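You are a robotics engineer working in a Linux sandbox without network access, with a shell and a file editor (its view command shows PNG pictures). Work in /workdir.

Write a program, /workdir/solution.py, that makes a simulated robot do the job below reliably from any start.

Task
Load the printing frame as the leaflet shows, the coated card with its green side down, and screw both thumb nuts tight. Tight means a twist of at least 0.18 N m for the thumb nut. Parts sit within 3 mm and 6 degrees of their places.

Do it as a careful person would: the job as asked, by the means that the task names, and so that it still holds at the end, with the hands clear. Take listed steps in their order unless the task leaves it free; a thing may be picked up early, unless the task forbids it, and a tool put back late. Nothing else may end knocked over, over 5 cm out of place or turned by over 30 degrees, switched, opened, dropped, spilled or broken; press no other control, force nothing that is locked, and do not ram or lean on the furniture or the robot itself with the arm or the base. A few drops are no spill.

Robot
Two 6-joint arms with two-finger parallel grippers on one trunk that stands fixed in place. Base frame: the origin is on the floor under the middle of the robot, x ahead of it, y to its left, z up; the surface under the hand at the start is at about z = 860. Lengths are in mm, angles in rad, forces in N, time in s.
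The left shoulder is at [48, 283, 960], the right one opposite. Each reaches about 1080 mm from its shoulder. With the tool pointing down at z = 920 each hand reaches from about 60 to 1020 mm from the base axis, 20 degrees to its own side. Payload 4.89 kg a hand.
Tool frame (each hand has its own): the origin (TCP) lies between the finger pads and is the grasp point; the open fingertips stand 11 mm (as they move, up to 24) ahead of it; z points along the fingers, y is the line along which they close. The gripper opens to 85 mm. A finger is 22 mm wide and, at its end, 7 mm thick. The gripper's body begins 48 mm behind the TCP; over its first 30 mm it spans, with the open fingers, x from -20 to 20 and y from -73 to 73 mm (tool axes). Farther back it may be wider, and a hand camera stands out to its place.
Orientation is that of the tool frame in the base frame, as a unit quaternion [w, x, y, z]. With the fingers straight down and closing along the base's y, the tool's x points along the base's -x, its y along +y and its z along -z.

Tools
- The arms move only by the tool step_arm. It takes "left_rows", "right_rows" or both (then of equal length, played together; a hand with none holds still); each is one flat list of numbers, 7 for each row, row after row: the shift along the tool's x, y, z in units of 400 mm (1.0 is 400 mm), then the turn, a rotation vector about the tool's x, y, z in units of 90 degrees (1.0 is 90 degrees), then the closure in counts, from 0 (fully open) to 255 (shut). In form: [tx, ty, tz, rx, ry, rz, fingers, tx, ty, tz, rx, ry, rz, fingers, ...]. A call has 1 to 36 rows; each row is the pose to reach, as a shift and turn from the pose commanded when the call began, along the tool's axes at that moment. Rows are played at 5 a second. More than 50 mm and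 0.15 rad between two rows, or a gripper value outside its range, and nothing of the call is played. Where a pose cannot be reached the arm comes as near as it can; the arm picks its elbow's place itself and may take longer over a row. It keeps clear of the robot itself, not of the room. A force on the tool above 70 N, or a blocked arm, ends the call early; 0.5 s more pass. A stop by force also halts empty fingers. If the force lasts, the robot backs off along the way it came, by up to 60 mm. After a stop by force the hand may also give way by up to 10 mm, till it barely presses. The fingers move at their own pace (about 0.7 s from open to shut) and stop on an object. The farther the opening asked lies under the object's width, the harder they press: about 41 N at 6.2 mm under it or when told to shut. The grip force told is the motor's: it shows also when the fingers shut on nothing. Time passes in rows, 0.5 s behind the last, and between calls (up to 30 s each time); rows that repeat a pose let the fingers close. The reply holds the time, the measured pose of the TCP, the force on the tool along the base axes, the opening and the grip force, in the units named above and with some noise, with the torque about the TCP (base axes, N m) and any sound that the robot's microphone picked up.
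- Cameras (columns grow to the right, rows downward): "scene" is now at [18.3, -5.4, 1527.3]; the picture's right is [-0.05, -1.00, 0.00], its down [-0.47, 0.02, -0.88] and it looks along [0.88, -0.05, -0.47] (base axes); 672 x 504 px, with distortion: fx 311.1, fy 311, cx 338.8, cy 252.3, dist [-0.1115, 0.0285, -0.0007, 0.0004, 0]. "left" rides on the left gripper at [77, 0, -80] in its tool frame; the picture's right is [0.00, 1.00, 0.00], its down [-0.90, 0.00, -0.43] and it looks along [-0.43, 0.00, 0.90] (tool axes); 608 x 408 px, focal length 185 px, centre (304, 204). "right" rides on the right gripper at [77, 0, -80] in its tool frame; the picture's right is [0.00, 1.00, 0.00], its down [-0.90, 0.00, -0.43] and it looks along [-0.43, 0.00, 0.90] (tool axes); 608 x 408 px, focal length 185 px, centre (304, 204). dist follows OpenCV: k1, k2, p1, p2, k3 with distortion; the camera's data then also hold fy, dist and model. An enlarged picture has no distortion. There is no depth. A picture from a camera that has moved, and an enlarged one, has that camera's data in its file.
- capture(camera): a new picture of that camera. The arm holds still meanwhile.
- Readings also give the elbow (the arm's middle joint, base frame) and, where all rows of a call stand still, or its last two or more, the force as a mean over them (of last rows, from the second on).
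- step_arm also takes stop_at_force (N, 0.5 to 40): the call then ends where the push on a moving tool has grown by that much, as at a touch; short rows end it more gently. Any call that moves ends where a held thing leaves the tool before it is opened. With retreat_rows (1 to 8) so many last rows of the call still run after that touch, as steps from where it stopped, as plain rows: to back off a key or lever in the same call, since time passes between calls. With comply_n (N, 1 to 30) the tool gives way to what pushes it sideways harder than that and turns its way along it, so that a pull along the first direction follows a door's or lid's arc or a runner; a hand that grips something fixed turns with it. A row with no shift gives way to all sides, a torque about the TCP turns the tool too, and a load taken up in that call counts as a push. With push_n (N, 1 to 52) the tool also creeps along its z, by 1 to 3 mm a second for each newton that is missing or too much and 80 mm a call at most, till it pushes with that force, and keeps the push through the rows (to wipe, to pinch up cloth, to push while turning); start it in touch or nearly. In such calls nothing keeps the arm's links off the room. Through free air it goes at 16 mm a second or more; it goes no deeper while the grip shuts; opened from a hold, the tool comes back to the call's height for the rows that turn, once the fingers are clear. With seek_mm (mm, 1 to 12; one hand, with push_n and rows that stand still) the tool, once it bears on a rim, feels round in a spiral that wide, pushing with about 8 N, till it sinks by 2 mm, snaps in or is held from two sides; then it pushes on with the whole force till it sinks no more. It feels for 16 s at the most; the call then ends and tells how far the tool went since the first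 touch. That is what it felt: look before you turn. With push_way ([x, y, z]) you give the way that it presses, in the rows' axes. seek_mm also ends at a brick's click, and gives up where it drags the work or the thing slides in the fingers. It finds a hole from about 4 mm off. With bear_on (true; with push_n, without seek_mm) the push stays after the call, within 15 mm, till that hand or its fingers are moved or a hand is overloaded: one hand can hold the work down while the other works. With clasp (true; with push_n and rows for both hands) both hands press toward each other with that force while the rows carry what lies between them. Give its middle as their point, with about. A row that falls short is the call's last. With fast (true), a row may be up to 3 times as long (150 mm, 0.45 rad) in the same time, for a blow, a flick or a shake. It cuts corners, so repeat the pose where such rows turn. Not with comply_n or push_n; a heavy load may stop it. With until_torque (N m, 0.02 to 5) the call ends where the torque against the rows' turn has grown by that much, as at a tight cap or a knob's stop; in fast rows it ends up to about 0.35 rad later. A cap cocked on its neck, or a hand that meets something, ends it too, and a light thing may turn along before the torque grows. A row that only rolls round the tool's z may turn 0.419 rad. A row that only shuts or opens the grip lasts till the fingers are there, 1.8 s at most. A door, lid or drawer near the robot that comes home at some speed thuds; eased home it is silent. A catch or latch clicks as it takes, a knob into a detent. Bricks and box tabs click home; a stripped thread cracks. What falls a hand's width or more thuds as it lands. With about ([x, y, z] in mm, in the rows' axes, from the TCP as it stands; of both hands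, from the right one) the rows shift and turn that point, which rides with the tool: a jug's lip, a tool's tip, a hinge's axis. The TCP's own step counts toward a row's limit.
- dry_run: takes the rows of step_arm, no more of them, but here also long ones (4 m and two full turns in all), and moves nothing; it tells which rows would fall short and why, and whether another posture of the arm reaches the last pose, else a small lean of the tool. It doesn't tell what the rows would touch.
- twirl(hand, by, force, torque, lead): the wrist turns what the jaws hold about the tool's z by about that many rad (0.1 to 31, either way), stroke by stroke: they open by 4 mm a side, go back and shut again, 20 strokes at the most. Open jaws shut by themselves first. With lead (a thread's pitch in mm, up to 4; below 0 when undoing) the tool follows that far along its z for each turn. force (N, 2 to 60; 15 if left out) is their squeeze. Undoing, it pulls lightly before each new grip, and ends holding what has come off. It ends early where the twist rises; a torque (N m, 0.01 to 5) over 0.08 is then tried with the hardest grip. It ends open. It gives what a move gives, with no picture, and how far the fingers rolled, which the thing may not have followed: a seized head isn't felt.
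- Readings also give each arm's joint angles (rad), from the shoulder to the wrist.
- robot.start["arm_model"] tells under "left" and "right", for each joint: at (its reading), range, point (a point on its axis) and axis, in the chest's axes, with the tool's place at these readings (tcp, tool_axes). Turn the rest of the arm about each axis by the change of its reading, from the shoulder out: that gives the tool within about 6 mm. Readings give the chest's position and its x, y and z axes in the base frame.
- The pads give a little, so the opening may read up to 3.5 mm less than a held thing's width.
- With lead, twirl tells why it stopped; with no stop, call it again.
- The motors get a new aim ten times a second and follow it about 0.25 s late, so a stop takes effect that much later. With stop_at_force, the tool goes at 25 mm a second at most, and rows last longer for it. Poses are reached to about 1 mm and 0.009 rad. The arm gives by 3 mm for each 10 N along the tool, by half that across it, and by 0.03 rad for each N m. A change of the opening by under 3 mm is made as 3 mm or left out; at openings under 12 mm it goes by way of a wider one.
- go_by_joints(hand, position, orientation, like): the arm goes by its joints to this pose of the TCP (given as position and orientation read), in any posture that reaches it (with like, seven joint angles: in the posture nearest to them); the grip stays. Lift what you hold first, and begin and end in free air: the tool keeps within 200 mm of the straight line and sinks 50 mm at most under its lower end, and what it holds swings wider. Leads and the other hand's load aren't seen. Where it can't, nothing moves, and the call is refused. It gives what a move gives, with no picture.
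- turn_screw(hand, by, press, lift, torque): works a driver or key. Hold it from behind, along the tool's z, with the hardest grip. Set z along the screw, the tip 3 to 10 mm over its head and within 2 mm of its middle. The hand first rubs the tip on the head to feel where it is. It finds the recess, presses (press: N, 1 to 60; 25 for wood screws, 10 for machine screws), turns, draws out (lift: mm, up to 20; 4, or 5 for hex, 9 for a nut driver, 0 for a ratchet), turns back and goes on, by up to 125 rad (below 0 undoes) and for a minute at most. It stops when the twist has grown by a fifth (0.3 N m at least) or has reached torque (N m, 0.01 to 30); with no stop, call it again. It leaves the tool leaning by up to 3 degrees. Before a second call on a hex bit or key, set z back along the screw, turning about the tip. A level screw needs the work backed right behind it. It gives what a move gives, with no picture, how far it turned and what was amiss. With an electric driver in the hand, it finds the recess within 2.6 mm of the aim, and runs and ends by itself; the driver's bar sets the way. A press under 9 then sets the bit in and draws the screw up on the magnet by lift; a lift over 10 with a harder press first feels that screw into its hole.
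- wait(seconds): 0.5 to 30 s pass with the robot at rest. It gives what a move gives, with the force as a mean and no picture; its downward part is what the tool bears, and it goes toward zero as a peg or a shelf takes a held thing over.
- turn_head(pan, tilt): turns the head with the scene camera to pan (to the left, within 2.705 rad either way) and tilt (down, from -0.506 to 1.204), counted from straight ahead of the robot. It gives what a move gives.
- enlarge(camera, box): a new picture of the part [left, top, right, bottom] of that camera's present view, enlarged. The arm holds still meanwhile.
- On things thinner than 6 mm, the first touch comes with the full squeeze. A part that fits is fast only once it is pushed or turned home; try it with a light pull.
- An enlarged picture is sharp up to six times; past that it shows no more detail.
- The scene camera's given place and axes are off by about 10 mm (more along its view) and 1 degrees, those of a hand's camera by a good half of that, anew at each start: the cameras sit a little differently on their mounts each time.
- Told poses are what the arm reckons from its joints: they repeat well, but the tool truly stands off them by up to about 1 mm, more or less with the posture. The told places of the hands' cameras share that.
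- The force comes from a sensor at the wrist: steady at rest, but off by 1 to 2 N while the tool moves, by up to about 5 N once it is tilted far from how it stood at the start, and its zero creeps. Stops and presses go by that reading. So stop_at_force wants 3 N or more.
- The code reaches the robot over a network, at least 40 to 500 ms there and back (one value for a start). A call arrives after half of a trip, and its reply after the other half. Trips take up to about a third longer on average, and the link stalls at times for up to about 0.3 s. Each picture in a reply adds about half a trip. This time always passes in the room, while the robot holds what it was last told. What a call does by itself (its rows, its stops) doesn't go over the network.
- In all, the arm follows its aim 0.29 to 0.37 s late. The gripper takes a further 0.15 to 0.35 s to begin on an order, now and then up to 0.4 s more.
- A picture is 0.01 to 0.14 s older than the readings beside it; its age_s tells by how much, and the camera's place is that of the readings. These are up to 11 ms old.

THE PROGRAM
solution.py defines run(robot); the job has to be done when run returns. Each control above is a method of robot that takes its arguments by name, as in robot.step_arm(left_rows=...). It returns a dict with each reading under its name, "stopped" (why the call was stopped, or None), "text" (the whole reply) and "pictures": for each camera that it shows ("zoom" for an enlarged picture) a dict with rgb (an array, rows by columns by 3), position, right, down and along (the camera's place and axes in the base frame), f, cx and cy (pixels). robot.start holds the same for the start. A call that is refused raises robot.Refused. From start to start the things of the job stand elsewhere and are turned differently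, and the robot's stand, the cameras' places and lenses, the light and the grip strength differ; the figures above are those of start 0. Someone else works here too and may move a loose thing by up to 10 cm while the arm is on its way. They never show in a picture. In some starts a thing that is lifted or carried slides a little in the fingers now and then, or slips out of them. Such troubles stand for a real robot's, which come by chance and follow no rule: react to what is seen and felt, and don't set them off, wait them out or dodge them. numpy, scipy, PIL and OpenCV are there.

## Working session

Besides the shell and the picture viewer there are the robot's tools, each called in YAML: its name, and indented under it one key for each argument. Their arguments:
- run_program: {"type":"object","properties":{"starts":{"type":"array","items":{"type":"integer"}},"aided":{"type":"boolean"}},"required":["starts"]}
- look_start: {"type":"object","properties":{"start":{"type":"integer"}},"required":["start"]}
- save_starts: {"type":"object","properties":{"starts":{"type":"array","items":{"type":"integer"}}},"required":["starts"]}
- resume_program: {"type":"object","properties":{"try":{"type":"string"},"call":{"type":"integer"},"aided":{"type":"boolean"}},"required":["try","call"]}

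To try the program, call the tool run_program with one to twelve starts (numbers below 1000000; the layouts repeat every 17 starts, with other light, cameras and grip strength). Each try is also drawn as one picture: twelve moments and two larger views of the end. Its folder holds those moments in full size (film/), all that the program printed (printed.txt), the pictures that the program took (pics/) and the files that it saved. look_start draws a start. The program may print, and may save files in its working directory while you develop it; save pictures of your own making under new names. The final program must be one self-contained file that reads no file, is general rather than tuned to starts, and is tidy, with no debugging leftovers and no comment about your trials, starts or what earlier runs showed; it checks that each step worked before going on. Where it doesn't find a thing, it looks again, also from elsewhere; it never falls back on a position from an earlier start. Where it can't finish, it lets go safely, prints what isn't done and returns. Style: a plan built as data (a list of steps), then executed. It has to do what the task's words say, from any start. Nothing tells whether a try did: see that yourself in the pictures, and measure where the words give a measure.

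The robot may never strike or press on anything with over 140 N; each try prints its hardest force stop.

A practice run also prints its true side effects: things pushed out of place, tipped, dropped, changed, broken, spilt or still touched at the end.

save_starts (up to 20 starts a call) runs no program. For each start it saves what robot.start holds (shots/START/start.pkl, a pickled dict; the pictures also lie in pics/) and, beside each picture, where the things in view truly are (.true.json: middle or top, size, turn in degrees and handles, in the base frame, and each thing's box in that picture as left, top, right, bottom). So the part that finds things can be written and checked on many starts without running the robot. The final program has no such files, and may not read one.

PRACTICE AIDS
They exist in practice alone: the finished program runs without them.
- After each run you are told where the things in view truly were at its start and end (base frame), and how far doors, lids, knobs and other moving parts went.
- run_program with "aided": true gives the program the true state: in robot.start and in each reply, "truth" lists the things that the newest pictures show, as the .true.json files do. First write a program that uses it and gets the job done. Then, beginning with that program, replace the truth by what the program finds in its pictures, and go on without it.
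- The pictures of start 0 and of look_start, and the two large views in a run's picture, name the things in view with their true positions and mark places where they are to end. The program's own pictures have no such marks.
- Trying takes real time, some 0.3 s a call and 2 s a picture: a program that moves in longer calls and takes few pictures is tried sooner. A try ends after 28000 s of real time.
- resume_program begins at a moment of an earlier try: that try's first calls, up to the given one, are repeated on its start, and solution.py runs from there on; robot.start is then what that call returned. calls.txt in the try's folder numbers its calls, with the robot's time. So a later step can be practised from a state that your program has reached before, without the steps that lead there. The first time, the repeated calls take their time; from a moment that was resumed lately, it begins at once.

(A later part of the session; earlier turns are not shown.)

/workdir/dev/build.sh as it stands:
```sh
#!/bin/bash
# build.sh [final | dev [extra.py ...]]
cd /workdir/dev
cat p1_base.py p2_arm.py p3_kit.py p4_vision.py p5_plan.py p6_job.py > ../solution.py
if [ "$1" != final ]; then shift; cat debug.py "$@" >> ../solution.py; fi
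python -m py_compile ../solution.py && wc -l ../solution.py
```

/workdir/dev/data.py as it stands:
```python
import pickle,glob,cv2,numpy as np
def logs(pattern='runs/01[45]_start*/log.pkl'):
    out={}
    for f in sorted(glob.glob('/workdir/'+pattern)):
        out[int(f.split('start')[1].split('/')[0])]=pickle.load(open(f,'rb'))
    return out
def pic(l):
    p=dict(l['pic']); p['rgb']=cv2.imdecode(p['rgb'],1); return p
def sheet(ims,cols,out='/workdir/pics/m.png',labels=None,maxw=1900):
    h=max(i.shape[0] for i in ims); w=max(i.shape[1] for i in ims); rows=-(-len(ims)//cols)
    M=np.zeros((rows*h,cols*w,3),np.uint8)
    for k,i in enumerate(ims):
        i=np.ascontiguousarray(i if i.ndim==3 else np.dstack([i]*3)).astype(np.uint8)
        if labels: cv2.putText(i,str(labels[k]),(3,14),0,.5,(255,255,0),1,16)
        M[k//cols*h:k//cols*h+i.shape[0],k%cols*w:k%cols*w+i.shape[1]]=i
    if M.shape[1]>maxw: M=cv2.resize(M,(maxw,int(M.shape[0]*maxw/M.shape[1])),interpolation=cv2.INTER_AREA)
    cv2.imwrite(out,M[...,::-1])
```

```bash
cd /workdir/dev; cat p6_job.py
```

```text
# ---------------------------------------------------------------- the job

BENCH_HEIGHT = 860.0
CARRY_HEIGHT, TRANSIT_HEIGHT = BENCH_HEIGHT + 60, BENCH_HEIGHT + 125
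SIDES = ((90, 15), (0, -25), (-90, 15), (0, 15))
LOOKOUTS = ((760, 170), (720, -20), (520, 150), (700, 420))
ATTEMPTS = 12
PITCH, TIGHT_TORQUE, ENOUGH_TORQUE = 1.0, 0.28, 0.21


class Hand(Arm):
    """An arm with its camera and the part that it holds."""

    def __init__(self, robot, name, readings):
        super().__init__(robot, name, readings)
        self.lens = robot.start["pictures"][name]
        self.mount = inverse(self.tool) @ camera_pose(self.lens)
        self.correction, self.bench_tone = np.eye(4), 0.0
        self.load = self.hold = None

    @property
    def boxes(self):
        return carried(self.tool, hand_boxes(self.width))

    def look(self, part=None, at=None, border=12.0):
        """A picture of all that the camera sees, or enlarged about a part."""
        size = np.array(self.lens["rgb"].shape[1::-1])
        middle = half = size / 2
        if part:
            points = corners([(at @ place, extent + border) for place, extent in part.body])
            pixels = View(self.lens, self.tool @ self.mount @ self.correction).project(points).clip(0, size)
            half = size / 2 * max(*(np.ptp(pixels, axis=0) / size), 1 / 7)
            middle = np.clip((pixels.min(axis=0) + pixels.max(axis=0)) / 2, half, size - half)
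        reply = self.robot.enlarge(camera=self.name, box=[round(n) for n in (*(middle - half), *(middle + half))])
        self.readings.update(reply)
        picture = reply["pictures"]["zoom"]
        return View(picture, camera_pose(picture) @ self.correction, self.bench_tone, self.boxes)

    def raised(self, tool, height=CARRY_HEIGHT):
        """A tool pose, lifted till the fingers and their load are over a height."""
        solids = hand_boxes(self.width) + (carried(self.hold, self.load.body) if self.load else [])
        return self.within_reach(shift(z=max(height - corners(carried(tool, solids))[:, 2].min(), 0)) @ tool)

    def travel(self, target, **options):
        """Rise, cross over and come down onto the target."""
        distance = np.linalg.norm((target - self.tool)[:2, 3])
        height = CARRY_HEIGHT if self.load or distance < 200 else TRANSIT_HEIGHT
        self.go(self.raised(self.tool, height), self.raised(target, height), target,
                step=30 if self.load else 40, **options)

    def park(self):
        rest = shift(430, 390 * self.side, 1120) @ pointing_down(0)
        if gap(self.tool, rest)[0] > 20:
            self.travel(rest, opening=FULL_OPENING, within=10)

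    def grasp(self, part, grip, way):
        """Come in along a way till the fingers are round the part or on what it lies on, and close them."""
        width, target = part.size[0], part.pose @ grip.tool
        advance = closing_advance(width) * target[:3, 2]
        self.go(pose(advance - (14 + part.size[2]) * way) @ target, opening=width + GRIP_ROOM, within=1.0)
        touched = self.feel(pose(advance) @ target, step=3)
        if (target[:3, 3] + advance - self.tool[:3, 3]) @ way > grip.spare + 3:
            raise Trouble(f"the fingers met something over the {part.name}")
        self.move(pose(0.5 * touched * way - advance) @ self.tool)
        self.fingers(width - SQUEEZE)
        if not self.holds(width):
            raise Trouble(f"the fingers missed the {part.name}")
        self.load, self.hold = part, inverse(self.tool) @ part.pose
        self.hold[1, 3] = 0

    def release(self, way=Z):
        """Open a little and draw back along a way."""
        self.fingers(min(self.width + GRIP_ROOM, FULL_OPENING))
        self.load = None
        self.go(self.within_reach(pose(45 * way) @ self.tool), step=20)


class Job:
    """The steps of the job, each of which checks its own result."""

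    def __init__(self, robot):
        readings = dict(robot.start)
        self.hands = [Hand(robot, name, readings) for name in ("left", "right")]
        self.bench = Bench()

    def use(self, hand):
        """Give a hand the bench to itself."""
        self.hands.sort(key=lambda other: other is not hand)
        self.hands[1].park()
        return hand

    def hand_near(self, point):
        """The hand at work, unless the point lies well to the other's side."""
        return self.use(self.hands[0] if point[1] * self.hands[0].side > -110 else self.hands[1])

    # ------------------------------------------------------------ looking

    def view_from(self, hand, point, side, height=70):
        """Bring the camera near a point, from one of several sides."""
        yaw, lean = SIDES[side % len(SIDES)]
        if self.bench.frame.pose is not None:
            board, half = self.bench.frame.pose @ BOARD[0], BOARD[1]
            point = apply(board, np.clip(apply(inverse(board), point), (-400, 50 - half[1], 10), (*(half[:2] - 50), 25)))
        tool = pose(point + height * Z) @ pointing_down(yaw * hand.side, lean)
        hand.travel(hand.within_reach(tool), opening=FULL_OPENING)

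    def calibrate(self, hand, part, at):
        """Learn how the camera sits on the hand by looking at a plate from all sides."""
        views, sightings = [], []
        for side in range(len(SIDES)):
            self.view_from(hand, at[:3, 3], side)
            views.append(hand.look(part, at, 22))
            sightings.append(locate(views[-1], part, at, 25)[0])
        correction, _, error = mount_correction(views, sightings, part)
        if error > 0.5:
            raise Trouble(f"the views of the {part.name} do not agree")
        hand.correction = hand.correction @ correction

    def candidates(self, view, part, margin=np.inf):
        """Places in a wide view that have the part's colour and size, within a margin of the board, best first."""
        yaw = 0 if part.pose is None else yaw_of(part.pose)
        level = shift(*view.eye[:2], BENCH_HEIGHT + (26 if part is self.bench.frame else 15)) @ turn(Z, yaw)
        swing = 0 if isinstance(part, Nut) else 90
        found = [item for colours, _ in part.faces for item in spot(view, part, colours, level, (300, 300), swing)]
        found = [at for _, at in sorted(found, key=lambda item: -item[0])]
        if self.bench.frame.pose is not None:
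            found = [at for at in found if self.bench.beyond_board(at[:3, 3]) < margin]
        if isinstance(part, Nut):
            others = [nut.pose for nut in self.bench.nuts if nut is not part and nut.pose is not None]
            found = [at for at in found if all(gap(at, other)[0] > 22 for other in others)]
        return found[:3]

    def recognise(self, hand, view, part, margin, proof=0.75):
        """Enlarge the likely places of a wide view until one of them is the part."""
        for guess in self.candidates(view, part, margin):
            try:
                if isinstance(part, Nut):
                    sighting = self.sight_nut(hand, part, guess, 20)
                    if guess_nut([sighting], part, guess[:3, 3])[1] > 0.4 / proof:
                        continue
                    part.pose = fit_nut([sighting], part, guess, (30, 30, 1, 0.1, 0.1))[0]
                else:
                    self.measure(hand, part, guess, 20, proof)
                return True
            except Trouble:
                pass
        return False

    def lookout(self, hand, x=760, y=170):
        self.use(hand).travel(shift(x, y * hand.side, BENCH_HEIGHT + 200) @ pointing_down(0, -15), opening=FULL_OPENING)
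        return hand.look()

    def search(self, part):
        """Look for a part about where it was last, then over the whole bench."""
        for proof in (0.75, 0.6):
            if part.pose is not None:
                hand = self.hand_near(part.pose[:3, 3])
                for side in range(3):
                    self.view_from(hand, part.pose[:3, 3], side, 130)
                    if self.recognise(hand, hand.look(), part, 90, proof):
                        return
            for hand, (x, y) in product(list(self.hands), LOOKOUTS):
                if self.recognise(hand, self.lookout(hand, x, y), part, 250, proof):
                    return
        raise Trouble(f"the {part.name} is nowhere to be seen")

    def sight_nut(self, hand, nut, guess, border):
        return nut_marks(hand.look(nut, guess, border), guess[:3, 3], self.bench.bodies(nut), self.bench.brass_things(nut))

    def measure(self, hand, part, guess, reach=8.0, proof=0.55):
        """Update a part's pose from one enlarged picture.  proof: the share of its outline that must fit."""
        if isinstance(part, Nut):
            at, error = fit_nut([self.sight_nut(hand, part, guess, 12)], part, guess, (1.5, 1.5, 1.5, 0.05, 0.05))
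            if error > 0.6:
                raise Trouble(f"the {part.name} does not lie as it did")
            part.pose = at
            return
        view = hand.look(part, guess, reach + 4)
        others = self.bench.bodies(part) + self.hands[1].boxes
        if part is self.bench.frame:
            slack = (reach, reach, reach, 0.004, 0.004, reach / 200)
            at, support = fit_edges([view], part, levelled(guess), slack, others, WIDE_REACHES[reach <= 8:])
        else:
            at, support = locate(view, part, guess, reach, others, any(each.load is part for each in self.hands))
        if support < proof:
            raise Trouble(f"the outline of the {part.name} does not fit")
        if part is self.bench.frame:
            self.bench.move_frame(levelled(at))
        else:
            part.pose = at

    def study_nut(self, hand, nut, first_side):
        """Look at a loose nut from several sides until it is clear how it lies."""
        sightings = []
        for side in range(first_side, first_side + len(SIDES)):
            self.view_from(hand, nut.pose[:3, 3], side)
            sightings.append(self.sight_nut(hand, nut, nut.pose, 16))
            if len(sightings) > 1:
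                at, error, rival = guess_nut(sightings, nut, nut.pose[:3, 3])
                if error < 0.4 and rival > 1.25 * error or error < 0.5 and len(sightings) == len(SIDES):
                    nut.pose = at
                    return
        raise Trouble(f"it is unclear how the {nut.name} lies")

    def check_frame(self, hand):
        self.measure(hand, self.bench.frame, self.bench.frame.pose, 4)

    def find(self, part):
        """Measure a part from close by, and the frame if it is near; search for what has gone."""
        for side in range(len(SIDES)):
            missing = part
            try:
                if part.pose is None:
                    self.search(part)
                hand = self.hand_near(part.pose[:3, 3])
                self.view_from(hand, part.pose[:3, 3], side)
                if self.bench.is_near_frame(part.pose):
                    missing = self.bench.frame
                    self.check_frame(hand)
                    missing = part
                if isinstance(part, Nut):
                    return self.study_nut(hand, part, side)
                return self.measure(hand, part, part.pose, 12)
            except Trouble as trouble:
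                print(f"Looking again: {trouble}.")
                self.search(missing)
        raise Trouble(f"the {part.name} cannot be made out")

    def survey(self):
        """Set up each hand's camera and find the frame and the parts."""
        bench = self.bench
        for hand in list(self.hands):
            for attempt in range(3):
                view = self.lookout(hand, 760 - 50 * attempt)
                _, rgb, seen = view.plan_view(shift(700, 0, BENCH_HEIGHT), 250, 400, 5)
                hand.bench_tone = view.bench_tone = np.median(tones(rgb[seen]), axis=0)
                plates = [(part, at) for part in map(bench.part, ("coated card", "felt pad", "pressure back"))
                          for at in self.candidates(view, part)[:1]]
                plates.sort(key=lambda plate: np.linalg.norm(plate[1][:3, 3] - view.eye))
                try:
                    if plates:
                        self.calibrate(hand, *plates[attempt % len(plates)])
                        break
                except Trouble as trouble:
                    print(f"Looking again: {trouble}.")
            else:
                raise Trouble(f"the {hand.name} camera found no plate to be set up on")
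            view = self.lookout(hand)
            for part in [bench.frame] + bench.parts:
                if part.pose is None or part.pose[1, 3] * hand.side > 0 and not isinstance(part, Nut):
                    self.recognise(hand, view, part, 60, 0.6 if part is bench.frame else 0.75)
        for part in [bench.frame] + bench.parts:
            if part.pose is None:
                self.search(part)
            if type(part) is Part:
                bench.note_rails(part)

    # ------------------------------------------------------------ moving parts

    def pick_up(self, part):
        hand, grip = self.bench.best_grip(part, self.hands)
        self.use(hand).travel(hand.within_reach(shift(z=45) @ part.pose @ grip.tool), opening=FULL_OPENING)
        if self.bench.is_near_frame(part.pose):
            self.check_frame(hand)
        before = part.pose
        self.measure(hand, part, part.pose)
        if gap(before, part.pose)[0] > 1.5 or gap(before, part.pose)[1] > 3:
            _, grip = self.bench.best_grip(part, [hand])
            hand.travel(hand.within_reach(shift(z=45) @ part.pose @ grip.tool))
        closing = (part.pose @ grip.tool)[:3, 1]
        hand.grasp(part, grip, unit(closing[2] * closing - Z))
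        return hand

    def check_hold(self, hand):
        """Measure how the part sits in the fingers; where the picture does not tell, the last measure stands."""
        part = hand.load
        if not hand.holds(part.size[0]):
            raise Trouble(f"the {part.name} has left the fingers")
        try:
            self.measure(hand, part, hand.tool @ hand.hold)
            hand.hold = inverse(hand.tool) @ part.pose
        except Trouble as trouble:
            print(f"Going by the last measure: {trouble}.")

    def goal_for(self, hand, aim=None):
        """Where the part in the hand is to go; an earlier aim is kept while it can be."""
        part, bench = hand.load, self.bench
        goals = bench.goals(part)
        kept = [goal for goal in goals if aim and max(gap(goal.pose, aim.pose)) < 7]
        for choice in (kept, goals):
            _, goal = bench.best_goal(hand, part, inverse(hand.hold), choice, bench.obstacles(part), 0.5)
            if goal:
                return goal
        raise Trouble(f"there is no place for the {part.name}")

    def hand_over(self, giver, goal):
        """Hold the card upright and let the other hand take it from its other face."""
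        part, taker = giver.load, self.hands[1]
        giver.travel(goal.pose @ inverse(giver.hold))
        part.pose = giver.tool @ giver.hold
        _, grip = self.bench.best_grip(part, [taker], lambda tool: tool[:3, 2] @ part.pose[:3, 2] < 0
                                       and tool[2, 3] < part.pose[2, 3] + 16)
        taker.travel(part.pose @ shift(z=55) @ grip.tool, opening=FULL_OPENING)
        self.hands.reverse()
        self.measure(taker, part, part.pose, 12)
        taker.grasp(part, grip, -part.pose[:3, 2])
        giver.release(-giver.tool[:3, 2])
        return self.use(taker)

    def deliver(self, hand):
        """Bring the part in the hand to its seat, or as far toward it as this grip allows."""
        goal, close = self.goal_for(hand), False
        for _ in range(8):
            if goal.kind == "other hand":
                hand = self.hand_over(hand, goal)
                goal, close = self.goal_for(hand), False
                continue
            above = shift(z=goal.entry + 7) @ goal.pose @ inverse(hand.hold)
            if close:
                hand.go(above, step=15)
            else:
                hand.travel(hand.raised(shift(z=3) @ above))
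            self.check_hold(hand)
            if goal.kind == "seat":
                self.check_frame(hand)
            aim, goal = goal, self.goal_for(hand, goal)
            was_close, close = close, max(gap(aim.pose, goal.pose)) < 7
            if was_close and close:
                return self.lower(hand, goal)
        raise Trouble(f"the {hand.load.name} does not stay put in the fingers")

    def lower(self, hand, goal):
        """Feel the part down and let it go; where it stops on the rim of its place, try a little to each side."""
        part, target = hand.load, goal.pose @ inverse(hand.hold)
        for aside in [(0, 0), *circle(0.8, count=6), *circle(1.6, count=8)]:
            hand.go(shift(*aside, goal.entry + 3) @ target, within=0.6)
            hand.feel(shift(*aside, -1.5) @ target)
            if not hand.holds(part.size[0]):
                raise Trouble(f"the {part.name} has left the fingers")
            if goal.kind != "seat" or hand.tool[2, 3] - target[2, 3] < goal.drop + 0.5:
                hand.move(shift(z=0.7) @ hand.tool)
                part.pose = goal.pose
                return hand.release()
            hand.move(shift(z=4) @ hand.tool)
        raise Trouble(f"the {part.name} does not go into its place")

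    def let_go(self):
        """Set down whatever is held and draw the hands back."""
        for hand in self.hands:
            if hand.load:
                hand.load.pose = hand.tool @ hand.hold
                if hand.holds(hand.load.size[0]):
                    hand.feel(shift(z=BENCH_HEIGHT - hand.tool[2, 3]) @ hand.tool, step=4)
            if hand.tool[2, 3] < TRANSIT_HEIGHT + 30:
                hand.release(Z if hand.tool[2, 2] < -0.6 else -hand.tool[:3, 2])
            hand.load = None

    def put_in_place(self, name):
        part = self.bench.part(name)
        for _ in range(ATTEMPTS):
            self.find(part)
            if self.bench.is_seated(part):
                return
            try:
                self.deliver(self.pick_up(part))
            except Trouble as trouble:
                print(f"Trying again: {trouble}.")
                self.let_go()
        raise Trouble(f"the {name} could not be put in its place")

    # ------------------------------------------------------------ screwing

    def stroke(self, hand, stud, lean, sweep, step):
        """Tool poses that turn a nut clockwise about its stud, leaning toward the shoulder."""
        tips = pose(stud[:3, 3]) @ shift(z=12 + 0.5 * PAD_HALF * np.sin(np.radians(lean)))
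        return [shift(z=yaw / 360 * PITCH) @ tips @ pointing_down(hand.heading(stud[:3, 3]) + yaw, -lean)
                @ shift(z=-fingertip_lead(26)) for yaw in np.linspace(sweep / 2, -sweep / 2, int(sweep / step) + 1)]

    def screwing_hand(self):
        """The hand that turns both nuts with the least lean, that lean, and the sweep of its strokes."""
        for (lean, sweep), hand in product(((0, 180), (4, 120), (8, 120), (12, 120), (16, 120), (20, 105), (25, 105)),
                                           self.hands):
            if all(hand.reaches(*self.stroke(hand, stud, lean, sweep, 15), spare=8) for stud in self.bench.studs):
                return self.use(hand), lean, sweep
        raise Trouble("the studs are out of reach")

    def hover_at(self, hand, nut, lean):
        """Look at a nut from over its stud.  Returns the stud and the gap under the nut's hub."""
        stud = min(self.bench.studs, key=lambda at: gap(at, nut.pose)[0])
        hand.travel(hand.within_reach(shift(z=30) @ self.stroke(hand, stud, lean, 0, 1)[0]), opening=FULL_OPENING)
        self.check_frame(hand)
        stud = min(self.bench.studs, key=lambda at: gap(at, nut.pose)[0])
        guess = stud @ shift(z=nut.pose[2, 3] - stud[2, 3])
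        nut.pose, error = fit_nut([self.sight_nut(hand, nut, guess, 12)], nut, guess, (0.1, 0.1, 5, 0.01, 0.01))
        if error > 0.8 or self.bench.stud_under(nut) is None:
            raise Trouble(f"the {nut.name} is not on its stud")
        bar = self.bench.part("pressure bar")
        return stud, nut.pose[2, 3] - stud[2, 3] + nut.HUB_END - bar.seat - bar.face_height

    def twist(self, hand, nut, stroke, torque, opening):
        """Grip the nut and make one stroke.  Returns whether it resisted with that torque."""
        width = nut.size[0]
        if np.linalg.norm((hand.tool - stroke[0])[:3, 3]) > 25:
            hand.travel(shift(z=22) @ stroke[0], opening=width + GRIP_ROOM, within=1.0)
            if hand.feel(stroke[0], force=5, step=4):
                raise Trouble(f"the fingers met something at the {nut.name}")
        hand.fingers(opening)
        if not hand.holds(width):
            raise Trouble(f"the fingers missed the {nut.name}")
        stopped = hand.play([(tool, opening) for tool in stroke[1:]], until_torque=torque)
        hand.fingers(width + GRIP_ROOM)
        return stopped is not None

    def run_down(self):
        """Turn both nuts down until they are just clear of the bar."""
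        hand, lean, sweep = self.screwing_hand()
        for nut in self.bench.nuts:
            for _ in range(5):
                stud, clear = self.hover_at(hand, nut, lean)
                if clear < 1.2:
                    break
                stroke = self.stroke(hand, stud, lean, sweep, 7.5)
                for _ in range(int((clear - 0.6) / PITCH * 360 / sweep)):
                    if self.twist(hand, nut, stroke, 0.15, nut.size[0] - SQUEEZE):
                        break
                    hand.play([(tool, hand.opening) for tool in stroke[-2::-1] + stroke[:1]])
            else:
                raise Trouble(f"the {nut.name} does not go down its stud")

    def tighten(self):
        """Tighten the nuts by turns, so that the bar stays level, until both resist firmly."""
        hand, lean, _ = self.screwing_hand()
        studs = [self.hover_at(hand, nut, lean)[0] for nut in self.bench.nuts]
        for torque in [TIGHT_TORQUE] * 10 + [ENOUGH_TORQUE] * 10:
            if all([self.twist(hand, nut, self.stroke(hand, stud, lean, 105, 3), torque, 0)
                    for nut, stud in zip(self.bench.nuts, studs)]):
                break
        else:
            raise Trouble("the nuts do not get tight")
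        if sum(self.hover_at(hand, nut, lean)[1] for nut in self.bench.nuts) > 2.0:
            raise Trouble("a nut is stuck before it bears on the bar")

    def clear_away(self):
        for hand in self.hands:
            hand.park()


PLAN = [
    ("find the frame and the parts", Job.survey),
    ("lay in the glass pane", Job.put_in_place, "glass pane"),
    ("lay in the negative", Job.put_in_place, "negative"),
    ("lay in the coated card, green side down", Job.put_in_place, "coated card"),
    ("lay in the felt pad", Job.put_in_place, "felt pad"),
    ("lay in the pressure back", Job.put_in_place, "pressure back"),
    ("put the pressure bar over the studs", Job.put_in_place, "pressure bar"),
    ("set the first nut on a stud", Job.put_in_place, "first nut"),
    ("set the second nut on a stud", Job.put_in_place, "second nut"),
    ("run both nuts down", Job.run_down),
    ("tighten both nuts", Job.tighten),
    ("take the hands clear", Job.clear_away),
]


def run(robot):
    job = Job(robot)
    for index, (description, action, *arguments) in enumerate(PLAN):
        try:
            action(job, *arguments)
            print(f"Done: {description}.")
        except (Trouble, robot.Refused) as trouble:
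            print(f"Stopped because {trouble}. Not done: {'; '.join(step[0] for step in PLAN[index:])}.")
            for retreat in (job.let_go, job.clear_away):
                try:
                    retreat()
                except (Trouble, robot.Refused) as trouble:
                    print(f"While drawing back: {trouble}.")
            return
```

```bash
cd /workdir/dev; cat debug.py; cat w0.py
```

```text
# ================= DEV ONLY =================
import pickle, time, traceback
np.set_printoptions(precision=1, suppress=True, linewidth=200)
DEV = dict(truth=[], log=[], job=None, n=0, out=open('dev.txt', 'w'))
NAMES = {'negative': 'fern negative', 'first nut': 'thumb nut', 'second nut': 'thumb nut', 'frame': 'printing frame'}
def note(*a):
    j = DEV['job']
    print(f"{j.hands[0].readings['time']:6.1f} #{DEV['n']}", *a, file=DEV['out'], flush=True)
_print = print
def print(*a, **k):
    if 'file' in k: return _print(*a, **k)
    note('>>', *a)
    if not str(a[0]).startswith('Done'): _print(f"{DEV['job'].hands[0].readings['time']:.0f}s", *a)
def true_of(part, at):
    ts = [t for t in DEV['truth'] if t['name'] == NAMES.get(part.name, part.name)]
    return min(ts, key=lambda t: np.linalg.norm(t['centre'] - at[:3, 3])) if ts else None
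def told(part):
    at = part.pose
    s = f"{at[:3, 3]} yaw {yaw_of(at):.1f} tilt {angle(at[:3, 2], Z):.1f}"
    t = true_of(part, at)
    if t:
        c = apply(at, [0, 0, -2.75]) if isinstance(part, Nut) else at[:3, 3]
        s += f" | err {c - t['centre']} yaw {(t['yaw'] + 180) % 180 - 90:.0f} tilt {t['tilt']}"
    return s
class Spy:
    def __init__(s, robot): s._r = robot; s.start = robot.start; s.Refused = robot.Refused
    def __getattr__(s, name):
        def call(**k):
            DEV['n'] += 1
            r = getattr(s._r, name)(**k)
            if r.get('truth') and name != 'step_arm': DEV['truth'] = r['truth']
            if name == 'enlarge':
                h = [h for h in DEV['job'].hands if h.name == k['camera']][0]
                p = dict(r['pictures']['zoom']); p['rgb'] = cv2.imencode('.png', p['rgb'])[1]
                DEV['log'].append(dict(n=DEV['n'], cam=h.name, pic=p, truth=r.get('truth'), tool=h.tool, width=h.width, corr=h.correction, tone=h.bench_tone, ctx=DEV.get('ctx'),
                                       poses={q.name: q.pose for q in DEV['job'].bench.parts + [DEV['job'].bench.frame]}, other=[(o.tool, o.width) for o in DEV['job'].hands if o is not h][0]))
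            if name == 'step_arm':
                h = [h for h in DEV['job'].hands if h.name + '_rows' in k][0]; row = np.array(k[h.name + '_rows'][-7:]); before = h.tool
                h.readings.update(r); c = DEV.get('cmd' + h.name, before) @ pose(row[:3] * 400) @ spin(row[3:6] * np.pi / 2)
                if r['stopped']: c = h.tool
                DEV['cmd' + h.name] = c; DEV.setdefault('errs', []).append((h.name, bool(r['stopped']), (h.tool - before)[:3, 3], (h.tool - c)[:3, 3], rotation_vector(h.tool @ inverse(c))))
            if r.get('stopped') and 'stop_at_force' not in k: note('   stopped:', r['stopped'][:90])
            for l in r['text'].split('\n'):
                if l.startswith(('sound', 'hear')): note('   ', l[:120])
            return r
        return call
def wrap(cls, name, after=None, before=None):
    f = getattr(cls, name)
    def g(*a, **k):
        if before: before(*a, **k)
        t0 = time.process_time()
        try: r = f(*a, **k)
        except Trouble as e:
            note(f'  {name} FAILED', e); raise
        DEV['dt'] = time.process_time() - t0
        if after: after(r, *a, **k)
        return r
    setattr(cls, name, g)
_fe = fit_edges
def fit_edges(*a, **k):
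    r = _fe(*a, **k); DEV.setdefault('sup', []).append(round(float(r[1]), 2)); return r
_fn = fit_nut
def fit_nut(*a, **k):
    r = _fn(*a, **k); DEV.setdefault('sup', []).append(round(float(r[1]), 2)); return r
def _ctx(j, hand, part, guess, reach=8.0, proof=0): DEV['ctx'] = (part.name, guess, reach); DEV['sup'] = []
wrap(Job, 'measure', lambda r, j, hand, part, *a: note(f'  {hand.name[0]} sees {part.name}', told(part), DEV['sup']), _ctx)
wrap(Job, 'study_nut', lambda r, j, hand, nut, *a: note(f'  {hand.name[0]} studied {nut.name}', told(nut), sorted(DEV['sup'][-14:])), lambda j, hand, nut, *a: _ctx(j, hand, nut, nut.pose))
wrap(Job, 'calibrate', lambda r, j, hand, part, at: note('calibrated', hand.name, part.name, hand.correction[:3, 3], np.degrees(rotation_vector(hand.correction))))
def _g(part, grip):
    t = part.pose @ grip.tool; return f"off {apply(grip.tool, [0, 0, fingertip_lead(part.size[0])])} toolz {t[:3, 2] * 10} cam {t[:3, 0] * 10}"
wrap(Bench, 'best_grip', lambda r, b, part, *a: note('grip', r[0].name, _g(part, r[1]), f"({DEV['dt']:.1f}s)"))
wrap(Job, 'goal_for', lambda r, j, hand, *a: note('  goal', r.kind, r.pose[:3, 3], f"{yaw_of(r.pose):.0f} hold", hand.hold[:3, 3]))
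wrap(Hand, 'grasp', lambda r, h, part, grip, way: note('  grasped', h.width, h.readings[h.name + '_grasp_force'], 'short by', (h.tool - part.pose @ grip.tool)[:3, 3]))
wrap(Arm, 'feel', lambda r, h, target, **k: note('  feel', r, 'left', (h.tool - target)[:3, 3], 'F', h.force))
wrap(Job, 'hover_at', lambda r, j, hand, nut, lean: note('  hover', nut.name, f'clear {r[1]:.2f}', told(nut), DEV['sup'][-1]))
wrap(Job, 'twist', lambda r, j, hand, nut, stroke, torque, opening: (r or not opening) and note('  twist', nut.name, torque, r, f'turned {gap(stroke[0], hand.tool)[1]:.0f}'))
wrap(Job, 'screwing_hand', lambda r, j: note('screw', r[0].name, r[1:]))
wrap(Job, 'sight_nut', None, lambda j, hand, nut, guess, b: DEV.update(ctx=(nut.name, guess, b)))
wrap(Job, 'recognise', lambda r, j, hand, view, part, *a: isinstance(part, Nut) and note('  recognise', part.name, r and told(part), min(DEV['sup'][-15:] or [9])))
wrap(Job, 'search', None, lambda j, part: note('search', part.name))
_init = Job.__init__
def _i(s, robot): DEV['job'] = s; _init(s, robot)
Job.__init__ = _i
def save_state(tag):
    j = DEV['job']
    DEV.setdefault('states', []).append(dict(n=DEV['n'], tag=tag, parts={p.name: (p.pose, p.home) for p in j.bench.parts + [j.bench.frame]}, hands=[(h.name, h.correction, h.bench_tone) for h in j.hands]))
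def _step(f, tag):
    def g(*a):
        note('==', tag); save_state(tag); f(*a)
    return g
PLAN = [(d, _step(f, d), *a) for d, f, *a in PLAN]
_run = run
def run(robot):
    global PLAN
    if 'RESUME' in globals():
        st = [s for s in pickle.loads(RESUME[0]) if s['tag'].startswith(RESUME[1])][0]
        def restore(j):
            for p in j.bench.parts + [j.bench.frame]: p.pose, p.home = st['parts'][p.name]
            j.hands.sort(key=lambda h: h.name != st['hands'][0][0])
            for h, (_, c, t) in zip(j.hands, st['hands']): h.correction, h.bench_tone, h.opening = c, t, h.width
        PLAN = [('restore', restore)] + PLAN[[s[0] for s in PLAN].index(st['tag']):]
        if 'pictures' not in robot.start or 'left' not in robot.start['pictures'] or 'right' not in robot.start['pictures']:
            robot.start['pictures'] = {n: robot.capture(camera=n)['pictures'][n] for n in ('left', 'right')}
    try: _run(Spy(robot))
    except Exception: _print(traceback.format_exc()[-1500:]); note(traceback.format_exc())
    finally:
        pickle.dump(DEV['log'], open('log.pkl', 'wb')); pickle.dump(DEV.get('states'), open('states.pkl', 'wb')); pickle.dump(DEV.get('errs'), open('errs.pkl', 'wb'))
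        _print('end', DEV['job'].hands[0].readings['time'], 'calls', DEV['n'], 'cpu', round(time.process_time()))
import pickle,glob,sys,time
from data import pic,sheet
for f in ('p1_base','p2_arm','p3_kit','p4_vision','p5_plan','p6_job'): exec(open(f'/workdir/dev/{f}.py').read())
np.set_printoptions(precision=2,suppress=True,linewidth=200)
NAMES = {'negative': 'fern negative', 'first nut': 'thumb nut', 'second nut': 'thumb nut', 'frame': 'printing frame'}
def load(run): return {l['n']:l for l in pickle.load(open(glob.glob(f'/workdir/runs/{run}*/log.pkl')[0],'rb'))}
def mk(l):
    p=pic(l); return View(p,camera_pose(p)@l['corr'],l['tone'],carried(l['tool'],hand_boxes(l['width'])))
def bench_of(l):
    b=Bench()
    for p in b.parts+[b.frame]: p.pose=l['poses'][p.name]
    return b
def part_of(b,name): return b.frame if name=='frame' else b.part(name)
def others_of(l,b,p): return b.bodies(p)+carried(l['other'][0],hand_boxes(l['other'][1]))
def true_of(l,name,at):
    ts=[t for t in l['truth'] or [] if t['name']==NAMES.get(name,name)]
    return min(ts,key=lambda t:np.linalg.norm(t['centre']-at[:3,3])) if ts else None
def draw(v,items,gain=1):
    im=np.clip(v.rgb*gain,0,255).astype(np.uint8).copy()
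    for part,at in items:
        if isinstance(part,Nut):
            for r,z in list(part.RINGS[[0,3,4]])+[(3.2,4.75)]:
                c=v.project(apply(at,np.c_[circle(r,count=40),np.full(40,z)])); cv2.polylines(im,[(c*16).round().astype(np.int32)],True,(0,255,255),1,16,4)
        else:
            for u in v.project(apply(at,part.edges[:,0])):
                if np.abs(u).max()<5000: cv2.circle(im,tuple(int(x) for x in (u*16).round()),8,(0,255,255),-1,16,4)
    return im
def show(run,ns,cols=3,overlay=True,**k):
    L=load(run); keys=sorted(L); ims=[]
    for n in ns:
        l=L[n]; b=bench_of(l); items=[]
        if l['ctx'] and overlay:
            name=l['ctx'][0]; nxt=L[keys[min(keys.index(n)+1,len(keys)-1)]]['poses'][name]
            items=[(part_of(b,name),nxt if nxt is not None else l['ctx'][1])]
        ims.append(draw(mk(l),items))
    sheet(ims,cols,labels=ns,**k)
if __name__=='__main__' and sys.argv[0].endswith('w0.py'): show(sys.argv[1],[int(x) for x in sys.argv[2:]])
```

```bash
cd /workdir/dev; ./build.sh dev
```

```text
1454 ../solution.py
```

run_program:
  starts: [0]
  aided: true

```text
start 0: the program ran to its end; ended at 632 s after 414 calls; force stops 0; side effects: none; picture: runs/017_start0/film.png
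truly, at the start (base frame, mm): glass pane middle [885.0, 225.0, 879.0], turned -90.0 degrees; fern negative middle [780.0, 110.0, 879.0], turned -90.0 degrees; coated card middle [780.0, 225.0, 879.0], turned -90.0 degrees; felt pad middle [780.0, -285.0, 879.0], turned -90.0 degrees; pressure back middle [780.0, -165.0, 881.0], turned -90.0 degrees; pressure bar middle [890.0, -190.0, 880.0], turned -90.0 degrees; thumb nut middle [839.0, -231.0, 875.0], turned -97.0 degrees; thumb nut middle [725.0, -331.0, 875.0], turned 2.0 degrees; yellow t-shirt middle [791.0, 420.0, 892.0], its own corners (two of the hem, then the upper outer ends) [[736.0, 382.0, 861.0], [775.0, 404.0, 861.0], [872.0, 372.0, 865.0], [753.0, 511.0, 861.0]], the middle of its top edge [868.0, 467.0, 869.0], 23% lying open; paint rag middle [807.0, -457.0, 861.0], its own corners [[887.0, -529.0, 861.0], [878.0, -382.0, 863.0], [731.0, -387.0, 863.0], [740.0, -535.0, 862.0]], 100% lying open
truly, at the end (base frame, mm): glass pane middle [874.0, -19.0, 873.0], turned -91.0 degrees; fern negative middle [875.0, -20.0, 876.0], turned -91.0 degrees; coated card middle [875.0, -19.0, 878.0], turned -91.0 degrees; felt pad middle [875.0, -20.0, 881.0], turned -91.0 degrees; pressure back middle [874.0, -19.0, 886.0], turned -91.0 degrees; pressure bar middle [875.0, -20.0, 891.0], turned -90.0 degrees; thumb nut middle [875.0, 37.0, 906.0], turned 110.0 degrees; thumb nut middle [874.0, -75.0, 905.0], turned -64.0 degrees; yellow t-shirt middle [791.0, 420.0, 892.0], its own corners (two of the hem, then the upper outer ends) [[736.0, 382.0, 861.0], [775.0, 404.0, 861.0], [872.0, 372.0, 865.0], [753.0, 511.0, 861.0]], the middle of its top edge [868.0, 467.0, 869.0], 23% lying open; blue fern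 tea towel middle [611.0, -714.0, 880.0], its own corners [[496.0, -801.0, 863.0], [640.0, -759.0, 861.0], [740.0, -683.0, 874.0], [545.0, -680.0, 861.0]], 30% lying open
truly, parts that move: painting bench top left drawer slides from 0 (shut) to 601 (open) mm: 0 at the start, 0 to 0 on the way, 0 at the end; ultrasonic run key slides from 0 (shut) to 4 (open) mm: -0 at the start, -0 to -0 on the way, -0 at the end; painting bench top right drawer slides from 0 (shut) to 601 (open) mm: 0 at the start, 0 to 0 on the way, 0 at the end; painting bench bottom right drawer slides from 0 (shut) to 601 (open) mm: 0 at the start, 0 to 0 on the way, 0 at the end; painting bench bottom left drawer slides from 0 (shut) to 601 (open) mm: 0 at the start, 0 to 0 on the way, 0 at the end
265s Trying again: the right hand did not arrive: stopped in row 4 (right hand): the held thing left the tool; the commanded pose is now the measured one.
286s Trying again: the right hand did not arrive: stopped in row 7 (right hand): the held thing left the tool; the commanded pose is now the measured one.
375s Trying again: the pressure bar does not go into its place.
394s Trying again: the right hand did not arrive: stopped in row 5 (right hand): the held thing left the tool; the commanded pose is now the measured one.
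411s Trying again: the fingers missed the pressure bar.
624s Stopped because the first nut does not go down its stud. Not done: run both nuts down; tighten both nuts; take the hands clear.
end 631.6 calls 414 cpu 45
```

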